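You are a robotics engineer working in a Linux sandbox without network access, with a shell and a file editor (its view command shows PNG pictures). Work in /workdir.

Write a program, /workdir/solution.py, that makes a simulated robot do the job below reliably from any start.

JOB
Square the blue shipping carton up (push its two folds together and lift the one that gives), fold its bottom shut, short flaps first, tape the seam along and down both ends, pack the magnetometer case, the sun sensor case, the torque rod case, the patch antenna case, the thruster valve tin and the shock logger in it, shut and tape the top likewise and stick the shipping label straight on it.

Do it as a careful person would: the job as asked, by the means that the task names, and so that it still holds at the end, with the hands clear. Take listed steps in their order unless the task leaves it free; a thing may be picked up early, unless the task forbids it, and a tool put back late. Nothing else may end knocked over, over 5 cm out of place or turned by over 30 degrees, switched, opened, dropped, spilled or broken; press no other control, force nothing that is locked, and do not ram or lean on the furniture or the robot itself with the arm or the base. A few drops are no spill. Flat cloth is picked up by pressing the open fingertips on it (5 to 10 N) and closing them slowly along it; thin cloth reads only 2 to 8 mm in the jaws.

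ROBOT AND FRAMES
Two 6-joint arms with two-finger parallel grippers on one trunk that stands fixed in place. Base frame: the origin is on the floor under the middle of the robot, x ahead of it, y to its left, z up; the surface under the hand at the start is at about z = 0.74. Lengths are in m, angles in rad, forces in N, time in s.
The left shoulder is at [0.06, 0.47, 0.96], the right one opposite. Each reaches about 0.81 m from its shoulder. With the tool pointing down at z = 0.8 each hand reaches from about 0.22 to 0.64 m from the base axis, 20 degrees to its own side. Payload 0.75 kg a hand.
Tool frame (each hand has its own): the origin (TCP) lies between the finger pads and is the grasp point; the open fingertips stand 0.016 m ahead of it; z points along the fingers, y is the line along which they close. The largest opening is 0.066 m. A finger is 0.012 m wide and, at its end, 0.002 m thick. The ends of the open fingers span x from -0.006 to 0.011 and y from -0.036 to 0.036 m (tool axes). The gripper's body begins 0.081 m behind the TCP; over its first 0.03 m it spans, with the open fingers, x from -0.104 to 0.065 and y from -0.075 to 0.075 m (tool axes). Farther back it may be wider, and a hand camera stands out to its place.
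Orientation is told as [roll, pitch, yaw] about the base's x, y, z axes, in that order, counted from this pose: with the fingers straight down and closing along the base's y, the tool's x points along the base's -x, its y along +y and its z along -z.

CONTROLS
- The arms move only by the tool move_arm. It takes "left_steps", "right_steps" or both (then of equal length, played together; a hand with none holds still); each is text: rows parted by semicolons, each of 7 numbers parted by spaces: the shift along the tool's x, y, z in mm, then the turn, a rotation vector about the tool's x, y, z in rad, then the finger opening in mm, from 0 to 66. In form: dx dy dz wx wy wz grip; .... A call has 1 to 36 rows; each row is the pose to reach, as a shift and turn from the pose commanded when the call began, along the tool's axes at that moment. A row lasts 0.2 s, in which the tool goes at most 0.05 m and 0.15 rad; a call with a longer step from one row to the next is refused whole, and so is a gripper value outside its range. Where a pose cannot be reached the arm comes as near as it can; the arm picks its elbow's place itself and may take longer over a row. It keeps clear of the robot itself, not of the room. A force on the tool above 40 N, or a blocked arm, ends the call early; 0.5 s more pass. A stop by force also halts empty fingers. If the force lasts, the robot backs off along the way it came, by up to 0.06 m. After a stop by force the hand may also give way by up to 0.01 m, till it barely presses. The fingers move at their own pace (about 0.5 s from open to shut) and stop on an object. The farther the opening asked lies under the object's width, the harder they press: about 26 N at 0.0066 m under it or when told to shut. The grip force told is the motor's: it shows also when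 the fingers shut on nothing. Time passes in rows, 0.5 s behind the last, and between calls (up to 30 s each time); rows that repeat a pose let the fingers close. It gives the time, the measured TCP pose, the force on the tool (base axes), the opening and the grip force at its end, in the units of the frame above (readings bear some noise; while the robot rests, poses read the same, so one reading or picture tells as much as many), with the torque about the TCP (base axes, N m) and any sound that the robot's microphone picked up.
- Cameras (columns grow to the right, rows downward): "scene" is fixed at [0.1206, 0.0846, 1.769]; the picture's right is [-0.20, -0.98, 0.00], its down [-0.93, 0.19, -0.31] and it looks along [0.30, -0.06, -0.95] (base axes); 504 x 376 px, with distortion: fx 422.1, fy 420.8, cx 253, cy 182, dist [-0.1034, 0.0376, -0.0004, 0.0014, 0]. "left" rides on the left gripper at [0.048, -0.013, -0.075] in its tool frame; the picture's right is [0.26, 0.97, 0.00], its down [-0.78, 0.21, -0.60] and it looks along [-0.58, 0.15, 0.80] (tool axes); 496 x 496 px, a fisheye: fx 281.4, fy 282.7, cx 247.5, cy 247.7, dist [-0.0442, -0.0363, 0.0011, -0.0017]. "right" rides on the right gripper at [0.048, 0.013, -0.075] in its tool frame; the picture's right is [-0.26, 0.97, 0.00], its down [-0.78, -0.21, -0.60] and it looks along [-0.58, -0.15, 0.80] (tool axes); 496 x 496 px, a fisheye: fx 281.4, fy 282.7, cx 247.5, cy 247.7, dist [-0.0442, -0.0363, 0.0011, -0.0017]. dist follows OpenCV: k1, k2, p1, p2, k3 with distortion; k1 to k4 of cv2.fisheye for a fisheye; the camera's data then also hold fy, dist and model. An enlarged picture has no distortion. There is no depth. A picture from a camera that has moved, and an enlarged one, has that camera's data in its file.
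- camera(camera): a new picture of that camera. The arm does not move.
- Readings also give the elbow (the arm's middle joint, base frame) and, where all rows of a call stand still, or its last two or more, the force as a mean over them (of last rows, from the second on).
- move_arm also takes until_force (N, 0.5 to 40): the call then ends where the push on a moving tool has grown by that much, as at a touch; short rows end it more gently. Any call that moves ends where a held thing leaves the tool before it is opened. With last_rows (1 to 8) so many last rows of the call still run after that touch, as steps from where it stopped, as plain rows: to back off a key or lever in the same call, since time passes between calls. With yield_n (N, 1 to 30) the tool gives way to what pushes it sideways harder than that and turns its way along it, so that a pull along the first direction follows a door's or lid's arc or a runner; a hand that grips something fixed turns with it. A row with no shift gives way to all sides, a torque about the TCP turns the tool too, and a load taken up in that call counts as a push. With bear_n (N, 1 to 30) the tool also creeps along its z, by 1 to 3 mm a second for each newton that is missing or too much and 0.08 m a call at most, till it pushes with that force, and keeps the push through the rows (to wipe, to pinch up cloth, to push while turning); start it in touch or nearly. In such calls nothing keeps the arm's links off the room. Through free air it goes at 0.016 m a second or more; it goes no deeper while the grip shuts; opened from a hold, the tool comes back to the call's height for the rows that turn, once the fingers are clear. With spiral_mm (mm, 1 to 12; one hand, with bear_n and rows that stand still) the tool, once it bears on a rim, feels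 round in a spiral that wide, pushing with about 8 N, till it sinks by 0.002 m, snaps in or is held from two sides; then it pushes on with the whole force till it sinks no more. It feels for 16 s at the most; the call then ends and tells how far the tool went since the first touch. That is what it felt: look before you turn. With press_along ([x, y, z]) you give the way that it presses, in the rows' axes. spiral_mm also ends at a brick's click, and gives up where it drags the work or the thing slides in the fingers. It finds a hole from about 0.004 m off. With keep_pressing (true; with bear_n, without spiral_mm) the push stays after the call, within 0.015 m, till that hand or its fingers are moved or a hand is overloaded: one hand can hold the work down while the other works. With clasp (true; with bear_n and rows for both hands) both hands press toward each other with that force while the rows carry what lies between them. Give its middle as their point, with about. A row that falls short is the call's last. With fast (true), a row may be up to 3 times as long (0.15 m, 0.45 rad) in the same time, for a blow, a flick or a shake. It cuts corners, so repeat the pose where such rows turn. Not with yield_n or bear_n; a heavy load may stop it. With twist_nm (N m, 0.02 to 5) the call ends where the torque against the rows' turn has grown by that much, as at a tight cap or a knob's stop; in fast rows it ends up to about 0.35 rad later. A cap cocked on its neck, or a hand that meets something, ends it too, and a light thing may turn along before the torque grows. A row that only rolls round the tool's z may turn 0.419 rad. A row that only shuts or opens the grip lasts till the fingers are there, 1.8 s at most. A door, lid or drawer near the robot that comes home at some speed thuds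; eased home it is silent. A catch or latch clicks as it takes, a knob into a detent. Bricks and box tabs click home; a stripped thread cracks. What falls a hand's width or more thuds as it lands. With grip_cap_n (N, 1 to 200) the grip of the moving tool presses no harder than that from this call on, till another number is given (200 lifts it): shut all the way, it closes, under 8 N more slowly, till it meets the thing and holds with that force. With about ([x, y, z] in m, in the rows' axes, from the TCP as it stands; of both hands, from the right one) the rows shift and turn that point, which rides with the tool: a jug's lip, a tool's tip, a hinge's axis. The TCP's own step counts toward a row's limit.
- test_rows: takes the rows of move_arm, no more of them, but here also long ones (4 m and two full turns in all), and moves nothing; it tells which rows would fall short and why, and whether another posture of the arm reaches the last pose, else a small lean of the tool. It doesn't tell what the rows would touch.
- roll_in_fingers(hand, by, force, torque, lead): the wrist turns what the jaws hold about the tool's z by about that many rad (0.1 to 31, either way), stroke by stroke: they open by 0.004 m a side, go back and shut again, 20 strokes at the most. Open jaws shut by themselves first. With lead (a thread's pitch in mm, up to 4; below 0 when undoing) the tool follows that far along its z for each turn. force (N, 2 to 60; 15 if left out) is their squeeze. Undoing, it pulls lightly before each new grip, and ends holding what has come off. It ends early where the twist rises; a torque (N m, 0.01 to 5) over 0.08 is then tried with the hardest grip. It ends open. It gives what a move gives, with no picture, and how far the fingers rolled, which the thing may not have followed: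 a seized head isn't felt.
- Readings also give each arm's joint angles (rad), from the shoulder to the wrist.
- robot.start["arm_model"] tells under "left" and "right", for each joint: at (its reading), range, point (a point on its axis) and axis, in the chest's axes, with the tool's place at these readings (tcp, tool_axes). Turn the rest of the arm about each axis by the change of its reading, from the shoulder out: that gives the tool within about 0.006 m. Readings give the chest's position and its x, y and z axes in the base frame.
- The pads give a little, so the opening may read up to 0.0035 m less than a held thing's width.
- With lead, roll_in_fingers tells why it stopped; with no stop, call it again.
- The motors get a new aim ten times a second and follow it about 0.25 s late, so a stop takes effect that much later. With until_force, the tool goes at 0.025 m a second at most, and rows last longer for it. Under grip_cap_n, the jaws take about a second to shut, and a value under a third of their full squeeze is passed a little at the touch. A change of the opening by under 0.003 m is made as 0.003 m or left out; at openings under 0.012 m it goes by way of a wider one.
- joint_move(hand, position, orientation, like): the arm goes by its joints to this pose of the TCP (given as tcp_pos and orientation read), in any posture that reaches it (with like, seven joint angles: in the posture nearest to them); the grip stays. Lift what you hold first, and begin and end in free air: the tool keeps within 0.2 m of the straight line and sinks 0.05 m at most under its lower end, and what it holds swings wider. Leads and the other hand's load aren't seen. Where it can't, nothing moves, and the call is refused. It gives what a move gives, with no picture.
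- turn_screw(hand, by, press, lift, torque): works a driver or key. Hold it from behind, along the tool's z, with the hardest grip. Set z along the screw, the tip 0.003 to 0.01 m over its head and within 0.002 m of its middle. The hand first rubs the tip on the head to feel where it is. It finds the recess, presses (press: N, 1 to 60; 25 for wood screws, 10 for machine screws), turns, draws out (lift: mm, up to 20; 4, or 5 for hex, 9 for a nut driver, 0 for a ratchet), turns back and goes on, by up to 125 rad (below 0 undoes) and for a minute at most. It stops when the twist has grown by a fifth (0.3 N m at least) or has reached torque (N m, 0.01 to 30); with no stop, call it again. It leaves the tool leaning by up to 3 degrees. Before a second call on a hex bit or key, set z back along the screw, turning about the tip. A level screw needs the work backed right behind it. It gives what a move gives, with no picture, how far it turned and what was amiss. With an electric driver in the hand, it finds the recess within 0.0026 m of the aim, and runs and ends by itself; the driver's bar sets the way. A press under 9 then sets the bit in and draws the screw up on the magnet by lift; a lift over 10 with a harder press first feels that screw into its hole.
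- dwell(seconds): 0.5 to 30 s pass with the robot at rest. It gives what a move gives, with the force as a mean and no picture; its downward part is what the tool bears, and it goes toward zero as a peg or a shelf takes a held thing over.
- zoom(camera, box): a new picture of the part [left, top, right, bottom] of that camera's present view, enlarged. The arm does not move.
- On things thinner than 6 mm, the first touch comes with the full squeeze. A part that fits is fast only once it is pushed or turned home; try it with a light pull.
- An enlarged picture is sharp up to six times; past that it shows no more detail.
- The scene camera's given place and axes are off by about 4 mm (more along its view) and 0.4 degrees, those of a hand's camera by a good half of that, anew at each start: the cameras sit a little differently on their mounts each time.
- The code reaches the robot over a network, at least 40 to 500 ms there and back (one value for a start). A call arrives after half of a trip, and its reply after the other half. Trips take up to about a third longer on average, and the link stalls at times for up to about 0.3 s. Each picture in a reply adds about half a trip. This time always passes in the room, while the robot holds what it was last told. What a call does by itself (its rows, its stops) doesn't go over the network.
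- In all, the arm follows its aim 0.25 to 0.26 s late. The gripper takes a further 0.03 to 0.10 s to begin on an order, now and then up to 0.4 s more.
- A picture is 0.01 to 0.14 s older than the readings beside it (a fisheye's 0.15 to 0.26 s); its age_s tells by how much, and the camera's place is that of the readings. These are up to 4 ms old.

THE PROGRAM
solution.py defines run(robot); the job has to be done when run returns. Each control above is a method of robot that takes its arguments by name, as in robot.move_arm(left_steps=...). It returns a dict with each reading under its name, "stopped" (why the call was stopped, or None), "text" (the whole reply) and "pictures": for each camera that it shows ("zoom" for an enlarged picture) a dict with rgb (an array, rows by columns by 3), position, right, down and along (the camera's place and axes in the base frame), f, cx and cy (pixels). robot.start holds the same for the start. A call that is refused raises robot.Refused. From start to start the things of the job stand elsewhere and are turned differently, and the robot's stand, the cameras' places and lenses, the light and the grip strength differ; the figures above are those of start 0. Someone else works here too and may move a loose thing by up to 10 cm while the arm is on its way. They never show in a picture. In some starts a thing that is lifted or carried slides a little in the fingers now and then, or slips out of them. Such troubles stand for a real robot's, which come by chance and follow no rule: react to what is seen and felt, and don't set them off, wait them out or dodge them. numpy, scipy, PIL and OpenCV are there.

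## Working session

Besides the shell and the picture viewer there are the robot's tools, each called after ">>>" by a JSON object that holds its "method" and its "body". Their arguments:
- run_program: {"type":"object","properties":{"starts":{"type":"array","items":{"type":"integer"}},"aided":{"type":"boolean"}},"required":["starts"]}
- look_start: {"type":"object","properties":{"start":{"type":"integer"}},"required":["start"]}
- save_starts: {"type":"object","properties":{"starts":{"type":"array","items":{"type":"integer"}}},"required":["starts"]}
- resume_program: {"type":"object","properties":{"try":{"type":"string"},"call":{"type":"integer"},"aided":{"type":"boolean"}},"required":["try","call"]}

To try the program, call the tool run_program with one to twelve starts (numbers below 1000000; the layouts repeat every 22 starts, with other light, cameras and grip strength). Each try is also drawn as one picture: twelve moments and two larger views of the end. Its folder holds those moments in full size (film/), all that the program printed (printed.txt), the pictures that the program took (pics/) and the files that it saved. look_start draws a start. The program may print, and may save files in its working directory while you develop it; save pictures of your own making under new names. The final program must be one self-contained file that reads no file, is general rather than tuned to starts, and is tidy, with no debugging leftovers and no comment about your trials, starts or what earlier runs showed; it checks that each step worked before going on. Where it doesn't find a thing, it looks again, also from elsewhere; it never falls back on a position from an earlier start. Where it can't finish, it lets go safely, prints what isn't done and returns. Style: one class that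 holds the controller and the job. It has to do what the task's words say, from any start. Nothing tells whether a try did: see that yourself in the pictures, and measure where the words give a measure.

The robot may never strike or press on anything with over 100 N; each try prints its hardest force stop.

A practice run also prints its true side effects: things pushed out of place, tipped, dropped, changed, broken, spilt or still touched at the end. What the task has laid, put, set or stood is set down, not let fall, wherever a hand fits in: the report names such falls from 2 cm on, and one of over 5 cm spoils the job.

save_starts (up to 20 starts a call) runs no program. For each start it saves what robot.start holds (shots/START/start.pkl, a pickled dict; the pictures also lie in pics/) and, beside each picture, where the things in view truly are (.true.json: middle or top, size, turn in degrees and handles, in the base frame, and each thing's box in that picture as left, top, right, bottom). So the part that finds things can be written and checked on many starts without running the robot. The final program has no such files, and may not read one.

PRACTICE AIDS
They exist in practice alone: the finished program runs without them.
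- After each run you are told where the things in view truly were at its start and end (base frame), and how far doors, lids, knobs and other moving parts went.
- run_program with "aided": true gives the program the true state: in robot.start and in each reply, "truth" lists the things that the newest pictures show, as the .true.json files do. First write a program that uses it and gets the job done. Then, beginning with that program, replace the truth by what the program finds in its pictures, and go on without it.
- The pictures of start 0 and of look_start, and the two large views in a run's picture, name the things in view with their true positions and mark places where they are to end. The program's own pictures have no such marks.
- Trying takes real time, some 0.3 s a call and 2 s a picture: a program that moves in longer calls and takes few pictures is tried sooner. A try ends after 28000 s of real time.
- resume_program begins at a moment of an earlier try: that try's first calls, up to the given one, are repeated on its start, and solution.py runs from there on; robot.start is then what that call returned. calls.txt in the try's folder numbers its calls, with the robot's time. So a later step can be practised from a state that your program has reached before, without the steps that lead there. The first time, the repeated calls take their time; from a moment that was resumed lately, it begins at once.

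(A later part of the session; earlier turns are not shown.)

```bash
cd /workdir/src; ls; wc -l *.py; cat 65_tape.py
```

```text
00_head.py
05_shapes.py
10_sight.py
30_motion.py
40_seeing.py
50_square.py
55_carry.py
60_flaps.py
65_tape.py
70_pack.py
75_label.py
80_job.py
dev.py
drop.py
dropdry.py
dropdry2.py
dry.py
dry_more.py
dryall.sh
drylay.sh
inj.py
laysum.sh
lg.sh
mk.sh
old
sub.py
t1.py
t2.py
t3.py
t4.py
tlib.py
tr.py
v.sh
y.py
y0.py
y1.py
y2.py
y3.py
ychain.py
yr.py
z.py
   225 00_head.py
   161 05_shapes.py
   213 10_sight.py
   304 30_motion.py
   331 40_seeing.py
   224 50_square.py
   182 55_carry.py
   121 60_flaps.py
   327 65_tape.py
   269 70_pack.py
   143 75_label.py
    84 80_job.py
   145 dev.py
    21 drop.py
    16 dropdry.py
     6 dropdry2.py
    58 dry.py
    18 dry_more.py
    21 inj.py
     5 sub.py
     6 t1.py
     9 t2.py
     2 t3.py
     8 t4.py
    52 tlib.py
    17 tr.py
    12 y.py
    17 y0.py
    10 y1.py
    22 y2.py
    15 y3.py
    16 ychain.py
     8 yr.py
    11 z.py
  3079 total

    # ------------------------------------------------------------ taping

    def see_held(self, name, hand, camera, spread):
        """Measure how a thing sits in a hand, from which it may be off by a spread in the hand's axes."""
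        T, before = self.at(hand), (self.state.copy(), self.doubt.copy())
        self.expect(name, T @ inverse(self.holds[name]))
        R, lever = T[:3, :3], self.where(name)[:3, 3] - backed(T, TIP)[:3, 3]
        effect = np.block([[R, np.cross(R.T, lever).T], [np.zeros((3, 3)), R]]) * spread
        self.doubt[PART[name], PART[name]] = effect @ effect.T
        self.held[hand] = []
        seen = self.see(name, camera, 0.012) or self.see(name, camera, 0.04)
        self.hold(hand, name, inverse(self.where(name)) @ self.at(hand))
        self.state, self.doubt = before
        return seen

    def slant(self):
        """By how many degrees the gun dips in a hand that points straight down."""
        return math.degrees(math.atan2(self.holds[GUN][0, 2], -self.holds[GUN][2, 2]))

    def on_nose(self, G, degrees):
        """The hand's pose with the gun in it tipped onto its nose, which draws back so as to take up no more room."""
        G = G @ pose((-0.057 * math.sin(rad(degrees)), 0, 0))
        return turned(G, G[:3, 1] * rad(degrees), apply(G, NOSE)) @ self.holds[GUN]

    def tipping(self, G):
        """The hand's poses while the gun, loose between the pads, turns from lying flat to how it is held."""
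        def poses(first):
            last = min(self.slant(), STEEP)
            return [backed(self.on_nose(G, degrees), TIP) for degrees in np.linspace(first, last, 7)]

        return [backed(pose(pads[:3, 3], hand[:3, :3]), -TIP) for pads, hand in zip(poses(0), poses(self.slant()))]

    def raising(self, G):
        """The hand's poses from there on until the gun hangs over its place: steeply, or it would slip round."""
        poses = [self.on_nose(G, degrees) for degrees in np.minimum(self.slant() + np.linspace(0, 16, 4), STEEP)]
        return poses + [shifted(poses[-1], UP * 0.03 - G[:3, 0] * 0.01)]

    def gun_spot(self, G):
        """The gun's pose, turned a little if the wrist's stop is in the way there, and joint angles over its handle."""
        def path(G):
            T = self.tipping(G)[0]
            return {RIGHT: [backed(T, 0.09), T, self.raising(G)[-1]]}

        choices = [turned(G, UP * rad(turn), (G @ GUN_GRASP)[:3, 3]) for turn in (0, 4, -4, 8, -8, 12, -12, 16, -16)]
        G, q = self.easiest("reach the tape gun", choices, path, GUN, "table", opening=0.04, most=0.4, laden=False)
        return G, q[RIGHT]

    def swing(self, goal):
        """Take the hand to a pose, turning the hanging gun round in free air near the right shoulder."""
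        start = self.aim(RIGHT)
        first, last = [azimuth(T[:3, 1]) + SQUARE for T in (start, goal)]

        def path(choice):
            place, pitch, way = choice
            hands = [upright(place, yaw) @ pitched(pitch) @ pose(R=GUN_HOLD[:3, :3])
                     for yaw in first + np.linspace(0, way * (way * (last - first) % (2 * math.pi)), 7)]
            near, far = [shifted(blend(end, T, 0.3), UP * 0.5 * (place[2] - end[2, 3]))
                         for end, T in ((start, hands[0]), (goal, hands[-1]))]
            return [near, *hands, far, goal]

        places = (0.38, -0.47, 1.01), (0.33, -0.5, 1.01), (0.4, -0.56, 1.01), (0.36, -0.45, 1.1)
        gap, best = self.room(RIGHT), (0, None)
        for choice in itertools.product(places, (72, 62), (1, -1)):
            ease = rehearse(RIGHT, [start, *path(choice)], gap, self.posture(RIGHT), best[0])[0]
            best = (ease * 1.05, choice) if ease > best[0] else best
        if best[0]:
            self.move({RIGHT: path(best[1])}, 0.1)
        else:
            self.travel(RIGHT, goal, near=self.posture(RIGHT), speed=0.1)

    def nudge_gun(self):
        """Press on the fallen gun's top, to tip it over if it stands on its roll, else to draw it toward its place."""
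        G = self.where(GUN)
        if abs(G[2, 2]) < 0.5:
            way = -unit(G[:3, 2] * (1, 1, 0))
            top, by, force = apply(G, ROLL) + UP * 0.053 + way * 0.012, way * 0.06 - UP * 0.012, 4
        else:
            way = unit((self.gun_place - G)[:3, 3] * (1, 1, 0))
            top, by, force = apply(G, ROLL / 2) + UP * HEIGHTS[GUN], way * 0.12, 7

        def path(choice):
            turn, tilt, sign = choice
            out = rot(UP * rad(turn)) @ unit((top - SHOULDER[RIGHT]) * (1, 1, 0))
            stations = UP * 0.06, UP * 0.012, 0, by, by * 0.8 + UP * 0.07
            return {RIGHT: [pointing(top + station, out, tilt, x=out * sign) for station in stations]}

        choices = [(turn, tilt, sign) for tilt in (0, 20, 40, -20) for turn in (0, 40, -40) for sign in (-1, 1)]
        choice, q = self.easiest("nudge the tape gun", choices, path, GUN, opening=0, most=0.6)
        self.travel(RIGHT, q[RIGHT], 0)
        _, above, first, last, away = path(choice)[RIGHT]
        self.move({RIGHT: [above, *[self.pressing(RIGHT, H, -UP * force) for H in (first, last)], away]}, 0.03)
        self.expect(GUN, shifted(G, way * 0.08))
        self.fallen.add(GUN)
        self.park(RIGHT)
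        self.check_place(GUN)

    def grasp_handle(self, T, hold):
        """Shut the right hand on the gun's handle at a pose; hold is how the gun is going to sit in it."""
        self.move({RIGHT: T}, 0.06)
        self.set_grip({RIGHT: 0})
        if abs(self.gap(RIGHT) - 0.022) > 0.004:
            raise Failed("the tape gun's handle isn't between the fingers")
        self.hold(RIGHT, GUN, hold)

    def bear_gun(self):
        """Make up for the gun's weight from now on."""
        self.load[RIGHT] = 0.3, apply(inverse(self.holds[GUN]), (0.02, -0.005, -0.005))

    def fetch_gun(self):
        """Lay the gun in its place, right side up: hung by the end of its handle, it can be laid to either side."""
        def path(choice):
            G, (sign, tilt, roll) = self.where(GUN), choice
            end, nose = apply(G, HANDLE_END), unit(G[:3, 0] * (1, 1, 0))
            out = (end - SHOULDER[RIGHT]) * (1, 1, 0)
            top = end + UP * 0.27 + unit(out) * (np.clip(np.linalg.norm(out), 0.27, 0.42) - np.linalg.norm(out))
            low, half, high = [backed(pointing(p, nose, tilt * share, y=G[:3, 1] * sign) @ rolled(roll * share), -TIP)
                               for p, share in ((end, 1), (end + UP * 0.13 + nose * 0.04, 0.5), (top, 0))]
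            return {RIGHT: [backed(low, 0.09), low, half, high]}

        def plan():
            if abs(self.where(GUN)[2, 2]) < 0.5:
                raise Failed("the tape gun doesn't lie flat")
            choices = [(sign, tilt, roll) for roll in (0, 15, -15) for sign in (1, -1)
                       for tilt in (0, 20, -15, 40, -30)]
            chosen[:] = self.easiest("take the tape gun up", choices, path, GUN, "table", opening=0.044, most=0.5)
            return {RIGHT: (chosen[1][RIGHT], 0.044)}

        chosen = []
        for _ in range(2):
            try:
                plan()
            except Failed:
                self.nudge_gun()
        self.approach(GUN, plan)
        _, low, *up = path(chosen[0])[RIGHT]
        self.grasp_handle(low, backed(pointing(HANDLE_END, vec(1, 0, 0), DANGLING, y=(0, chosen[0][0], 0)), -TIP))
        self.move({RIGHT: up}, 0.05)
        self.bear_gun()
        self.put_gun_back()

    def take_gun(self):
        """Take the gun by its handle and tip it onto its nose, so that it hangs from the hand at a slant."""
        self.check_place(GUN)
        if self.gun_place is not None and self.has_moved(GUN, self.gun_place, 0.12) or self.where(GUN)[2, 2] < 0.5:
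            self.fetch_gun()
        self.holds[GUN] = GUN_HOLD
        self.approach(GUN, lambda: {RIGHT: (self.gun_spot(self.where(GUN))[1], 0.04)})
        self.gun_place = self.where(GUN) if self.gun_place is None else self.gun_place
        G = self.gun_spot(self.where(GUN))[0]
        self.grasp_handle(self.tipping(G)[0], GUN_HOLD)
        self.set_grip({RIGHT: 0}, grip_cap_n=10)
        self.move({RIGHT: self.tipping(G)}, 0.05, rest=2)
        self.set_grip({RIGHT: 0}, grip_cap_n=200)
        self.move({RIGHT: self.raising(G)[:-1]}, 0.05)
        self.bear_gun()
        self.move({RIGHT: self.raising(G)[-1]}, 0.05)
        self.see_gun()
        self.swing(self.stroke(self.where(CARTON))[0])

    def see_gun(self):
        """Measure how the gun sits in the hand, in which it may have slid or turned."""
        return self.see_held(GUN, RIGHT, RIGHT, vec(0.005, 0.001, 0.005, 0.03, 0.1, 0.03))

    def lift_gun(self):
        """Take the gun from wherever it is at the carton to where the stroke begins."""
        T = self.where(CARTON)
        along, across, height = apply(inverse(T) @ self.at(RIGHT) @ inverse(self.holds[GUN]), ROLLER)
        if abs(across) < 0.05:
            self.roll((along, max(height - TOP, 0.04), along * 200), (-0.165, 0.045, -10), speed=0.06)

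    def return_gun(self):
        """See to it that the gun lies where it was first taken from, also after a fall."""
        def astray():
            return GUN in self.fallen or np.greater(apart(self.gun_place, self.where(GUN)), (0.04, rad(25))).any()

        if self.holding[RIGHT]:
            self.put_gun_back()
        if astray():
            self.check_place(GUN)
            self.fetch_gun()
        if astray():
            raise Failed("the tape gun isn't in its place")

    def put_gun_back(self):
        """Set the held gun on its nose at its place, let it turn in the fingers till it lies flat, and let go."""
        G = self.gun_spot(self.gun_place)[0]
        self.swing(self.raising(G)[-1])
        self.see_gun()
        self.move({RIGHT: self.raising(G)[-2::-1]}, 0.04)
        if self.slant() < STEEP:
            self.set_grip({RIGHT: 0}, grip_cap_n=10)
        self.load[RIGHT] = NO_LOAD
        self.move({RIGHT: self.tipping(G)[::-1]}, 0.05, rest=2)
        self.let_go(RIGHT, 0.04)
        self.move({RIGHT: backed(self.aim(RIGHT), 0.09)})
        self.expect(GUN, G)
        self.holds[GUN] = GUN_HOLD
        self.park(RIGHT)
        self.check_place(GUN)

    def rolling(self, T, *points):
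        """The hand's poses for the gun's roller to be at points (along the seam, over the top, lean of the gun)."""
        guns = [facing((along, 0, TOP + height), (0, 1, 0), x=(-math.sin(rad(lean)), 0, -math.cos(rad(lean))))
                for along, height, lean in points]
        return [T @ gun @ pose(-ROLLER) @ self.holds[GUN] for gun in guns]

    def stroke(self, T):
        """The outline of the whole taping stroke, for planning."""
        return self.rolling(T, (-0.165, 0.03, -15), (-0.152, -0.045, -48), (-0.135, 0.012, -48), (-0.11, 0.03, -5),
                            (0, 0.012, 5), (0.126, 0.012, 28), (0.155, 0, 68), (0.135, -0.04, 68), (0.16, 0.07, 40))

    def seam_search(self, T):
        """The choices, their paths and the opening with which the left hand may hold the carton beside its seam."""
        return ([(along, turn) for turn in (10, 30, 50) for along in (0, 0.04)],
                lambda choice: {LEFT: [shifted(self.straddle(T), UP * 0.04), self.beside_seam(T, choice)]}, 0.04)

    def ease_of_taping(self, T, most=0.9):
        """How easy it is to fold the long flaps, which turns the carton a little, to take the gun and to tape."""
        at_gun = placed(inverse(self.where(GUN) @ GUN_GRASP) @ T, self.hull())
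        most = min(most, clearance(np.vstack([finger_balls(0.04), PALM]), at_gun) / 0.035,
                   max(0.2, rehearse(RIGHT, self.stroke(T @ upright((0, 0, 0), rad(5))))[0]))
        return self.ease_of(([0], lambda _: {RIGHT: self.stroke(T)}, 0.02), self.long_flap_search(LEFT, T),
                            self.seam_search(T), self.long_flap_search(RIGHT, T), most=most)

    def roll(self, *points, speed=0.025):
        """Lead the gun's roller through points. Tells whether tape was heard to come off the roll."""
        def reachable(along, height, lean):
            leans = lean * np.linspace(1, 0.6, 11)
            poses = self.rolling(self.where(CARTON), *[(along, height, less) for less in leans])
            return next((T for T in poses if spare_reach(RIGHT, T) > 0.012), poses[-1])

        self.heard.clear()
        if not self.move({RIGHT: [reachable(*point) for point in points]}, speed, rest=1):
            raise Failed("the tape gun was stopped")
        return "rip" in self.heard

    def press_roller(self, point, inward):
        """Step the roller from a point in the air into the card, until it trails its aim or pries the fingers open.

        Gives the point that is then aimed at.
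        """
        def trails(aim):
            self.roll(aim)
            G = inverse(self.where(CARTON)) @ self.at(RIGHT) @ inverse(self.holds[GUN])
            return vec((aim[:2] - (apply(G, ROLLER) - UP * TOP)[::2]) @ inward[:2], self.gap(RIGHT))

        self.roll(point, speed=0.04)
        self.see_gun()
        free = trails(point + inward * 0.006)
        for depth in np.arange(0.02, 0.052, 0.003):
            if (trails(point + inward * depth) - free > (0.009, 0.0004)).any():
                return point + inward * depth
        raise Failed("the tape gun doesn't meet the carton")

    def tape_stretch(self, point, inward, firmer, onward):
        """Set the roller on and roll it onward, again and harder if no tape is heard. Gives the aim at the end."""
        for aim in self.press_roller(point, inward) + np.outer(firmer + vec(0, 0.003, 0.006, 0.009), inward):
            if self.roll(aim, aim + onward, speed=0.02):
                return aim + onward
        raise Failed("the tape doesn't stick")

    def tape_wall(self, side, first, last, leans):
        """Tape an end wall from one height to another. The squarer the gun stands, the less it pries the fingers."""
        def path(lean):
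            return {RIGHT: self.rolling(self.where(CARTON), (side * 0.155, first, lean), (side * 0.135, -0.058, lean))}

        try:
            lean = self.easiest("", leans, path, CARTON, least=0.39, most=0.4)[0]
        except Failed:
            lean = leans[-1]
        return self.tape_stretch(vec(side * 0.155, first, lean), vec(-side, 0, 0), 0.004, vec(0, last - first, 0))

    def hold_beside_seam(self):
        """Take the left hand off the seam, and hold the carton down with it beside that."""
        T = self.where(CARTON)
        choice, q = self.easiest("hold the carton", *self.seam_search(T)[:2], CARTON, opening=0.04)
        H = self.beside_seam(T, choice)
        if self.at(LEFT)[2, 3] > H[2, 3] + 0.04:
            self.travel(LEFT, q[LEFT])
        self.move({LEFT: [shifted(self.straddle(T), UP * 0.04), (shifted(H, UP * 0.04), 0.04)]}, 0.1)
        self.move({LEFT: self.pressing(LEFT, H, -UP * 11)}, 0.04)

    def roll_off_top(self, height):
        """Roll along the rest of the seam and round its left end."""
        self.roll((0.06, height, 12), (0.126, height + 0.002, 28), (0.138, height + 0.016, 35), (0.157, 0.028, 50))

    def bare_seam(self):
        """Of twelve points along the seam, those at which the scene camera shows no tape."""
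        seam = apply(self.where(CARTON), [(u, 0, TOP) for u in np.linspace(-0.11, 0.11, 12)])
        return seam[self.looks_like(TAPE, seam) < 0.5]

    def tear_off(self):
        """Draw the gun away, which parts the tape, and clear the top. Tells whether all of the seam is seen taped.

        The left hand looks at what the right arm hides from the scene camera.
        """
        self.roll((0.16, 0.07, 40), speed=0.06)
        self.move({LEFT: shifted(self.at(LEFT), UP * 0.06 - self.where(CARTON)[:3, 1] * 0.04)})
        self.park(LEFT)
        self.roll((0.05, 0.05, 20), (-0.165, 0.045, -10), speed=0.08)
        self.see_carton([90] * 4, (48, 90, 48, 90))
        unseen = self.bare_seam()
        if len(unseen) and self.look_from_above(LEFT, unseen.mean(0), 0.16, (0.5, 0)):
            unseen = unseen[self.looks_like(TAPE, unseen, LEFT) < 0.5]
            self.park(LEFT)
        return not len(unseen)

    def lay_tape(self):
        """Roll the tape up the right end wall, along the seam and down the left end wall."""
        landing, down = vec(-0.108, 0.034, -5), vec(0, -1, 0)
        along = self.tape_wall(-1, -0.042, 0.002, (-60, -56, -52, -48))[0]
        self.roll((along, 0.004, -45), (along, 0.03, -35), (-0.108, 0.034, -12))
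        height = self.tape_stretch(landing, down, 0.006, vec(0.078, 0, 5))[1]
        self.hold_beside_seam()
        self.roll_off_top(height)
        along, height, _ = self.tape_wall(1, -0.005, -0.048, (82, 78, 74, 70, 66))
        self.roll((along, height, 60), (0.155, height, 50))
        for firmer in (0.007, 0.01, None):
            if self.tear_off():
                return
            if firmer:
                self.hold_beside_seam()
                aim = self.press_roller(landing, down) + down * firmer
                self.roll(aim)
                self.roll_off_top(aim[1])
        raise Failed("the tape has a gap")
```

```bash
cd /workdir/src; cat 00_head.py 05_shapes.py
```

```text
"""Square up, tape, pack and label a shipping carton with two arms.

Poses are 4 x 4 matrices in the base frame. A hand's pose is that of the point between its fingertips.

The things are found by laying the outlines of simple box models on the pictures. The same estimate holds the errors
of the joints' readings and of the cameras' mounts, so each look from a hand also corrects that arm. A motion is
rehearsed on a model of the arm, among the known things, before it is made. The arms are soft: they press by aiming
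beyond what they touch, and feel by how far they trail their aim.
"""
import itertools
import math
import re

import cv2
import numpy as np
from scipy.sparse.csgraph import dijkstra
from scipy.spatial.distance import cdist
from scipy.spatial.transform import Rotation

LEFT, RIGHT = HANDS = ("left", "right")
OTHER, SIDES = {LEFT: RIGHT, RIGHT: LEFT}, ((LEFT, 1), (RIGHT, -1))
UP = np.array([0.0, 0.0, 1.0])
TABLE = 0.74
rad = math.radians


class Failed(Exception):
    """A step of the job could not be done."""


# ---------------------------------------------------------------- geometry

def vec(*values):
    return np.array(values, float)


def unit(v):
    return np.asarray(v, float) / np.linalg.norm(v, axis=-1, keepdims=True)


def heading(angle):
    """The level direction at an angle from the x axis."""
    return vec(math.cos(angle), math.sin(angle), 0)


def azimuth(v):
    return math.atan2(v[1], v[0])


def wrap(angle, period=2 * math.pi):
    return (angle + period / 2) % period - period / 2


def rot(rotvec):
    return cv2.Rodrigues(np.asarray(rotvec, float))[0]


def rotvec(R):
    return Rotation.from_matrix(R).as_rotvec()


def pose(p=(0, 0, 0), R=None):
    T = np.eye(4)
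    T[:3, 3] = p
    if R is not None:
        T[:3, :3] = R
    return T


def facing(p, z, x=None, y=None):
    """The pose at p with this z axis and with its x or y axis as near as can be to the one given."""
    z = unit(z)
    x = unit(np.cross(y if x is None else np.cross(z, x), z))
    return pose(p, np.column_stack([x, np.cross(z, x), z]))


def upright(p, yaw):
    return pose(p, rot(UP * yaw))


def apply(T, points):
    return np.asarray(points, float) @ T[:3, :3].T + T[:3, 3]


def inverse(T):
    return pose(-T[:3, :3].T @ T[:3, 3], T[:3, :3].T)


def shifted(T, by):
    return pose(by) @ T


def backed(T, by):
    """The hand pose drawn back along its fingers."""
    return T @ pose((0, 0, -by))


def pitched(degrees):
    return pose(R=rot((0, rad(degrees), 0)))


def rolled(degrees):
    return pose(R=rot((rad(degrees), 0, 0)))


def turned(T, by, about):
    """A pose turned by a rotation vector about a point."""
    R = rot(by)
    return pose(about - R @ about, R) @ T


def blend(A, B, t):
    """The pose at a share of the way from one pose to another."""
    return pose(A[:3, 3] + (B[:3, 3] - A[:3, 3]) * t, A[:3, :3] @ rot(rotvec(A[:3, :3].T @ B[:3, :3]) * t))


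def pointing(p, toward, tilt, **axis):
    """A hand at p whose fingers point down, but tilted by so many degrees toward a level direction."""
    return facing(p, toward * math.sin(rad(tilt)) - UP * math.cos(rad(tilt)), **axis)


def apart(A, B):
    """Distance and angle between two poses."""
    return np.linalg.norm(B[:3, 3] - A[:3, 3]), np.linalg.norm(rotvec(A[:3, :3].T @ B[:3, :3]))


# ---------------------------------------------------------------- the arms
# Joints: azimuth, shoulder, elbow, forearm roll, wrist bend, tool roll; right-handed on both arms.

SHOULDER = {LEFT: vec(0.06, 0.47, 0.96), RIGHT: vec(0.06, -0.47, 0.96)}
JOINT_SIGN = {LEFT: vec(-1, 1, 1, -1, 1, -1), RIGHT: np.ones(6)}
JOINT_LOW = vec(-3.054, -1.815, 0.035, -3.054, -1.833, -3.054)
JOINT_HIGH = vec(3.054, 1.222, 3.107, 3.054, 2.199, 3.054)
SWING = vec(0.5, 0.5, 0.4, 0.2, 0.2, 0.15)  # about how far each joint moves the hand, in m a rad
UPPER_ARM, FOREARM = vec(0.06, 0, 0.3), 0.3
HAND, TIP = 0.2157, 0.016  # from the wrist and from the TCP to the fingertips
FINGERS_DOWN = np.diag([-1.0, 1.0, -1.0])
OPEN = 0.066
COMPLIANCE = vec(0.0062, 0.005, 0.0045, 0.011, 0.008, 0.05)  # how far each joint gives, in rad a N m
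NO_LOAD = (0, (0, 0, 0))  # a mass, and its place in the hand


def chain(hand, q):
    """The fingertip pose, and a point on and the axis of each joint."""
    R, frames = np.eye(3), []
    for angle, axis in zip(q, np.eye(3)[[2, 1, 1, 2, 1, 2]]):
        R = R @ rot(axis * angle)
        frames.append((R, R @ axis))
    elbow = SHOULDER[hand] + frames[1][0] @ UPPER_ARM
    wrist = elbow + frames[2][0][:, 2] * FOREARM
    points = np.array([SHOULDER[hand], SHOULDER[hand], elbow, wrist, wrist, wrist])
    return pose(wrist + R[:, 2] * HAND, R), points, np.array([axis for _, axis in frames])


def forward(hand, q):
    return chain(hand, q)[0]


def joint_room(q):
    """How far the joints are from their nearest stop."""
    return min((q - JOINT_LOW).min(), (JOINT_HIGH - q).min())


def spare_reach(hand, T):
    """How much farther than to a pose the arm could stretch."""
    return np.linalg.norm(UPPER_ARM) + FOREARM - math.dist(backed(T, HAND)[:3, 3], SHOULDER[hand])


def postures(hand, T):
    """The two sets of joint angles that give a fingertip pose, or none if it is too far or too near."""
    w = backed(T, HAND)[:3, 3] - SHOULDER[hand]
    d, upper, crank = np.linalg.norm(w), np.linalg.norm(UPPER_ARM), math.atan2(UPPER_ARM[0], UPPER_ARM[2])
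    if not 0.1 < d < upper + FOREARM - 0.003:
        return []
    shoulder = math.atan2(math.hypot(w[0], w[1]), w[2]) - crank
    shoulder -= math.acos((upper ** 2 + d ** 2 - FOREARM ** 2) / (2 * upper * d))
    elbow = math.pi + crank - math.acos((upper ** 2 + FOREARM ** 2 - d ** 2) / (2 * upper * FOREARM))
    M = (rot(UP * azimuth(w)) @ rot((0, shoulder + elbow, 0))).T @ T[:3, :3]
    q = vec(azimuth(w), shoulder, elbow, math.atan2(M[1, 2], M[0, 2]), math.acos(np.clip(M[2, 2], -1, 1)),
            math.atan2(M[2, 1], -M[2, 0]))
    return sorted([q, wrap(q * vec(1, 1, 1, 1, -1, 1) + vec(0, 0, 0, math.pi, 0, math.pi))], key=lambda q: abs(q[3]))


def solve(hand, T, near=None):
    """Joint angles within their limits for a fingertip pose, nearest to the ones given, or None."""
    if near is None:
        return next((q for q in postures(hand, T) if joint_room(q) > 0.12), None)
    q = min((near + wrap(q - near) for q in postures(hand, T)), key=lambda q: np.abs(q - near).sum(), default=None)
    return q if q is not None and joint_room(q) > 0.03 else None


def rehearse(hand, poses, gap=None, start=None, least=0):
    """How easily an arm follows poses, from 0 (not at all) to 1, and the joint angles to begin with.

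    What counts is the least of its room in the joints, its spare reach, the bend of its wrist and its gap to things.
    """
    best, steps = (0, None), [(poses[0], True)]
    for A, B in zip(poses, poses[1:]):
        parts = 1 + int(np.dot(apart(A, B), (16, 4)))
        steps += [(blend(A, B, k / parts), False) for k in range(1, parts)] + [(B, True)]
    for q in postures(hand, poses[0]) if start is None else [start]:
        first, ease = q, 1 - 0.01 * np.abs(q[3::2]).sum()
        for T, key in steps:
            q = solve(hand, T, q)
            if q is None:
                break
            ease = min(ease, joint_room(q) / 0.3, spare_reach(hand, T) / 0.04, q[4] * np.sign(first[4]) / 0.25,
                       gap(q) / 0.02 if gap and key else 1)
            if ease <= max(best[0], least):
                break
        else:
            best = ease, first
    return best


def drag(hand, q, side, load):
    """How far each motor's aim has to lead its joint to bear the arm's weight and a load, and to beat friction."""
    T, points, axes = chain(hand, q)
    masses = (((points[1] + points[2]) / 2, 1.2, 2), ((points[2] + points[3]) / 2, 0.9, 3), (points[3], 0.5, 4),
              (apply(T, (-0.01, 0, 0.08 - HAND)), 0.9, 6))
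    weight = sum((np.cross(at - points, -9.81 * mass * UP) * axes).sum(1) * (np.arange(6) < borne_by)
                 for at, mass, borne_by in masses)
    carried = (np.cross(apply(T, load[1]) - points, -9.81 * load[0] * UP) * axes).sum(1)
    friction = vec(2.7, 10 + 0.85 * abs(weight[1]) + 2.5 * abs(carried[1]), 9.6, 3.2, 4.8, 3.6)
    return (friction * side - vec(0, 2.3, 1.4, 11, 6, 0) * weight) / 1000 - vec(0, 0.0049, 0.0105, 0, 0, 0) * carried


# ---------------------------------------------------------------- shapes
# The robot is a set of balls (x, y, z, radius). A thing is a set of boxes, each its middle and three half edges.

CORNERS = np.array([(x, y, z) for x in (-1, 1) for y in (-1, 1) for z in (-1, 1)])
EDGES = np.array([(a, b) for a in range(8) for b in range(a) if a ^ b in (1, 2, 4)])


def beads(*capsules):
    """Balls strung closely along capsules that are given as (from, to, radius)."""
    return np.array([[*p, r] for a, b, r in capsules
                     for p in np.linspace(a, b, 1 + math.ceil(math.dist(a, b) / max(r, 0.012)))])


def box(middle, size):
    return np.array([[middle, *np.diag(size) / 2]], float)


def placed(T, boxes):
    return np.concatenate([apply(T, boxes[:, :1]), boxes[:, 1:] @ T[:3, :3].T], axis=1)


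def grown(boxes, by):
    return np.concatenate([boxes[:, :1], boxes[:, 1:] + unit(boxes[:, 1:]) * by], axis=1)


def drum(middle, radius, height, sides=24):
    """An upright cylinder, as boxes that cross in its axis."""
    slat = box((0, 0, 0), (2 * radius * math.cos(math.pi / sides / 2), 2 * math.pi * radius / sides, height))
    return np.vstack([placed(upright(middle, 2 * math.pi * k / sides), slat) for k in range(sides // 2)])


def corners(boxes):
    return boxes[:, :1] + CORNERS @ boxes[:, 1:]


def resting_on(T, like):
    """A pose at the place and the turn on the level of one pose, and at the height and the tilt of another."""
    turn = T[:3, :3] @ like[:3, :3].T
    yaw = math.atan2(turn[1, 0] - turn[0, 1], turn[0, 0] + turn[1, 1])
    return pose((*T[:2, 3], like[2, 3]), rot(UP * yaw) @ like[:3, :3])


def balls_round(boxes, radius=0.012):
    """Balls along the edges of boxes."""
    return beads(*[(a, b, radius) for a, b in corners(boxes)[:, EDGES].reshape(-1, 2, 3)]) * (1, 1, 1, 0.3)


def clearance(balls, boxes):
    """The least gap between some balls and some boxes."""
    half = np.linalg.norm(boxes[:, 1:], axis=2)
    axes = boxes[:, 1:] / half[..., None]
    local = (balls[:, :3] @ axes.reshape(-1, 3).T).reshape(len(balls), -1, 3) - (axes * boxes[:, :1]).sum(2)
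    return (np.linalg.norm(np.maximum(np.abs(local) - half, 0), axis=2) - balls[:, 3:]).min()


FINGER = beads(*[((0, 0.001, -0.006), (side * 0.013, 0.009, -0.045), 0.007) for side in (-1, 1)],
               *[((side * 0.017, 0.013, -0.064), (side * 0.01, 0.012, -0.085), 0.012) for side in (-1, 1)])
RAIL = corners(box((0, 0, -0.107), (0.035, 0.148, 0.021)))[0]
PALM = np.vstack([np.c_[RAIL, [0.001] * 8],
                  beads(*[((x, -0.063, -0.107), (x, 0.063, -0.107), 0.012) for x in (-0.007, 0.007)],
                        ((0, 0, -0.135), (0, 0, -0.2), 0.037), ((-0.04, 0, -0.145), (-0.084, 0, -0.13), 0.029),
                        ((0.055, -0.016, -0.102), (0.055, 0.016, -0.102), 0.014))])


def finger_balls(opening):
    finger = FINGER + (0, opening / 2, 0, 0)
    return np.vstack([finger, finger * (1, -1, 1, 1)])


def arm_balls(hand, q, opening, *held):
    """The fingers, the rest of the gripper, what it holds, and the arm."""
    T, (shoulder, _, elbow, wrist, _, _), _ = chain(hand, q)
    near = np.vstack([finger_balls(opening), PALM, *held])
    links = np.vstack([np.linspace(shoulder, elbow, 7), np.linspace(elbow, wrist, 9)])
    return np.vstack([np.c_[apply(T, near[:, :3]), near[:, 3]], np.c_[links, [0.06] * 8 + [0.04] * 8]])


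# The carton's frame lies in its middle, x along its length and z toward the flaps that are worked on. Its sides are
# counted from the long one at -y, anticlockwise. Flaps are at 0 when straight and at 90 degrees when shut.
CARD, LENGTH, WIDTH, FLAP = 0.0035, 0.24, 0.17, 0.0855
HINGE, NOTCH = (0.0505, 0.047), (0.0024, 0.004)  # of long and short flaps: their creases' height, the cut at each end
SQUARE, TOP, FLOOR = rad(90), HINGE[0] + CARD / 2, CARD / 2 - HINGE[1]
UPPER_FLAPS = slice(1, None, 3)
ASTRIDE, CLASP = 0.036, 0.06  # the openings with which the fingers span a fold and hold the carton

# Places (x, y, yaw) to choose from for the carton: across between the hands, and aslant for the tape gun's stroke.
ACROSS = [(x, y, yaw) for x, yaw in ((0, 90), (0.03, 90), (0, 105), (0, 75), (0.07, 90))
          for y in (0, -0.04, 0.04, -0.08, -0.12, -0.16)]
ASLANT = [(x, y, yaw) for x, yaw in ((0, 140), (0, 135), (0, 145), (0.03, 135), (-0.025, 140), (-0.025, 145),
                                     (0.03, 145), (0.03, 125), (0.06, 130))
          for y in (-0.13, -0.1, -0.16, -0.07, -0.19)]


def carton_boxes(shear, upper, lower):
    """Each side's wall, upper and lower flap, for the angle between the walls and the angles of the flaps."""
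    side = WIDTH * heading(shear)
    nooks = np.array([vec(x * LENGTH, 0, 0) + y * side for x, y in ((-1, -1), (1, -1), (1, 1), (-1, 1))]) / 2
    boxes = []
    for i, (a, b) in enumerate(zip(nooks, np.roll(nooks, -1, 0))):
        along = unit(b - a)
        out = vec(along[1], -along[0], 0)
        middle = (a + b + out * CARD) / 2
        boxes.append([middle, (b - a) / 2 + along * 0.001, UP * HINGE[i % 2], out * CARD / 2])
        for z, angle in ((UP, upper[i]), (-UP, lower)):
            flap = (z * math.cos(angle) - out * math.sin(angle)) * FLAP / 2
            boxes.append([middle + z * HINGE[i % 2] + flap, (b - a) / 2 - along * NOTCH[i % 2], flap,
                          (out * math.cos(angle) + z * math.sin(angle)) * CARD / 2])
    return np.array(boxes)


CARTON, GUN, TAPE, LABEL, BOARD = "carton", "tape gun", "tape", "shipping label", "instruction board"
ITEMS = {"magnetometer case": (0.075, 0.05, 0.028), "sun sensor case": (0.07, 0.045, 0.026),
         "torque rod case": (0.1, 0.028, 0.028), "patch antenna case": (0.055, 0.052, 0.022),
         "thruster valve tin": (0.048, 0.048, 0.032), "shock logger": (0.06, 0.036, 0.02)}
MAGNETOMETER, SUN_SENSOR, ROD, ANTENNA, TIN, LOGGER = ITEMS
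SLOTS = {MAGNETOMETER: (-0.074, -0.036), SUN_SENSOR: (0.007, -0.036), ANTENNA: (0.079, -0.036),
         ROD: (-0.062, 0.028), TIN: (0.02, 0.033), LOGGER: (0.081, 0.03)}  # their places on the carton's floor
PITCHES = (0, -12, 12, -24, 24, -36, -45)  # the hand's leans, in degrees, with which they may be taken
LABEL_SIZE = (0.114, 0.076, 0.0004)
DROOP = 14  # the degrees by which the label, held by one end, hangs below the line of the fingers

# The two drawings of the finished carton at the foot of the instruction board, by which that board is found.
BOARD_FIGURES = np.vstack([box((0, -0.1, 0.045), (0.0004, 0.095, 0.069)),
                           [[(0, 0.101, 0.0495), (0, 0.0313, 0.0117), (0, 0, 0.0145), (0, 0.0163, -0.012)]]])

# The tape gun's frame has x from its handle to its roller, and z up while it lies right side up.
ROLL, ROLLER, NOSE = vec(0.037, 0.01, 0), vec(0.141, -0.049, 0), vec(0.145, -0.05, -0.029)
HANDLE_END = vec(-0.085, -0.0175, 0)
GUN_PITCH, DANGLING = 50, 114  # the degrees by which it dips when held for taping, and when hung by its handle's end
STEEP = 70  # the steepest that it is tipped onto its nose
GUN_GRASP = facing((-0.046, -0.0175, -0.01), -UP, x=(1, 0, 0))
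GUN_HOLD = turned(GUN_GRASP, (0, -rad(GUN_PITCH), 0), backed(GUN_GRASP, TIP)[:3, 3])

# Each thing's boxes, those of them whose outline is looked for, and the height of its middle over the table.
SHAPES = {name: box((0, 0, 0), size) for name, size in ITEMS.items()}
SHAPES[TIN] = drum((0, 0, 0), ITEMS[TIN][0] / 2, ITEMS[TIN][2])
SHAPES[LABEL] = box((0, 0, 0), LABEL_SIZE)
SHAPES[BOARD] = placed(pitched(29), box((0.05, 0, 0.15), (0.1, 0.42, 0.305)))
SHAPES[GUN] = np.vstack([box((-0.0866, -0.017, 0.001), (0.13, 0.0185, 0.03)), drum(ROLL, 0.053, 0.0535),
                         drum(ROLLER, 0.0115, 0.0565, 8),
                         placed(upright((0.092, 0.016, 0), rad(-61)), box((0, 0, 0), (0.078, 0.001, 0.053))),
                         placed(upright((0.13, -0.029, 0), rad(-29)), box((0, 0, 0), (0.045, 0.001, 0.053)))])
GUN_PLATE = box((0.06, -0.018, -0.029), (0.19, 0.08, 0.002))  # its grey side plate, which hardly shows
OUTLINES = {**SHAPES, **{name: box((0, 0, 0), np.subtract(size, 0.0016)) for name, size in ITEMS.items()},
            TIN: drum((0, 0, ITEMS[TIN][2] / 2 - 0.0005), ITEMS[TIN][0] / 2, 0.001),
            BOARD: placed(pitched(29), BOARD_FIGURES)}
HEIGHTS = {GUN: 0.029, LABEL: 0.075, BOARD: 0.002, **{name: size[2] / 2 for name, size in ITEMS.items()}}

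# The label's feeder, in the label's frame; the robot's own stand; the corners of the part of the table to search.
FEEDER = box((0.028, 0, -0.039), (0.125, 0.125, 0.074))
PLATFORM = np.vstack([box((-0.12, 0, 0.533), (0.6, 1.4, 0.6)), box((-0.27, 0, 1.3), (0.16, 0.16, 1))])
WORKTOP = ((0.2, -0.72), (0.85, 0.72))


def ways_to_lie(name):
    """The poses in which a thing that falls may come to rest on the table."""
    turns = {GUN: [pitched(-21.6) @ rolled(-90), pitched(-6.7) @ rolled(90), pitched(-3.6) @ rolled(180)], TIN: []}
    turns = [pose(), *turns.get(name, [rolled(90), pitched(90)])]
    return [shifted(T, UP * (TABLE - corners(placed(T, SHAPES[name]))[..., 2].min())) for T in turns]
```

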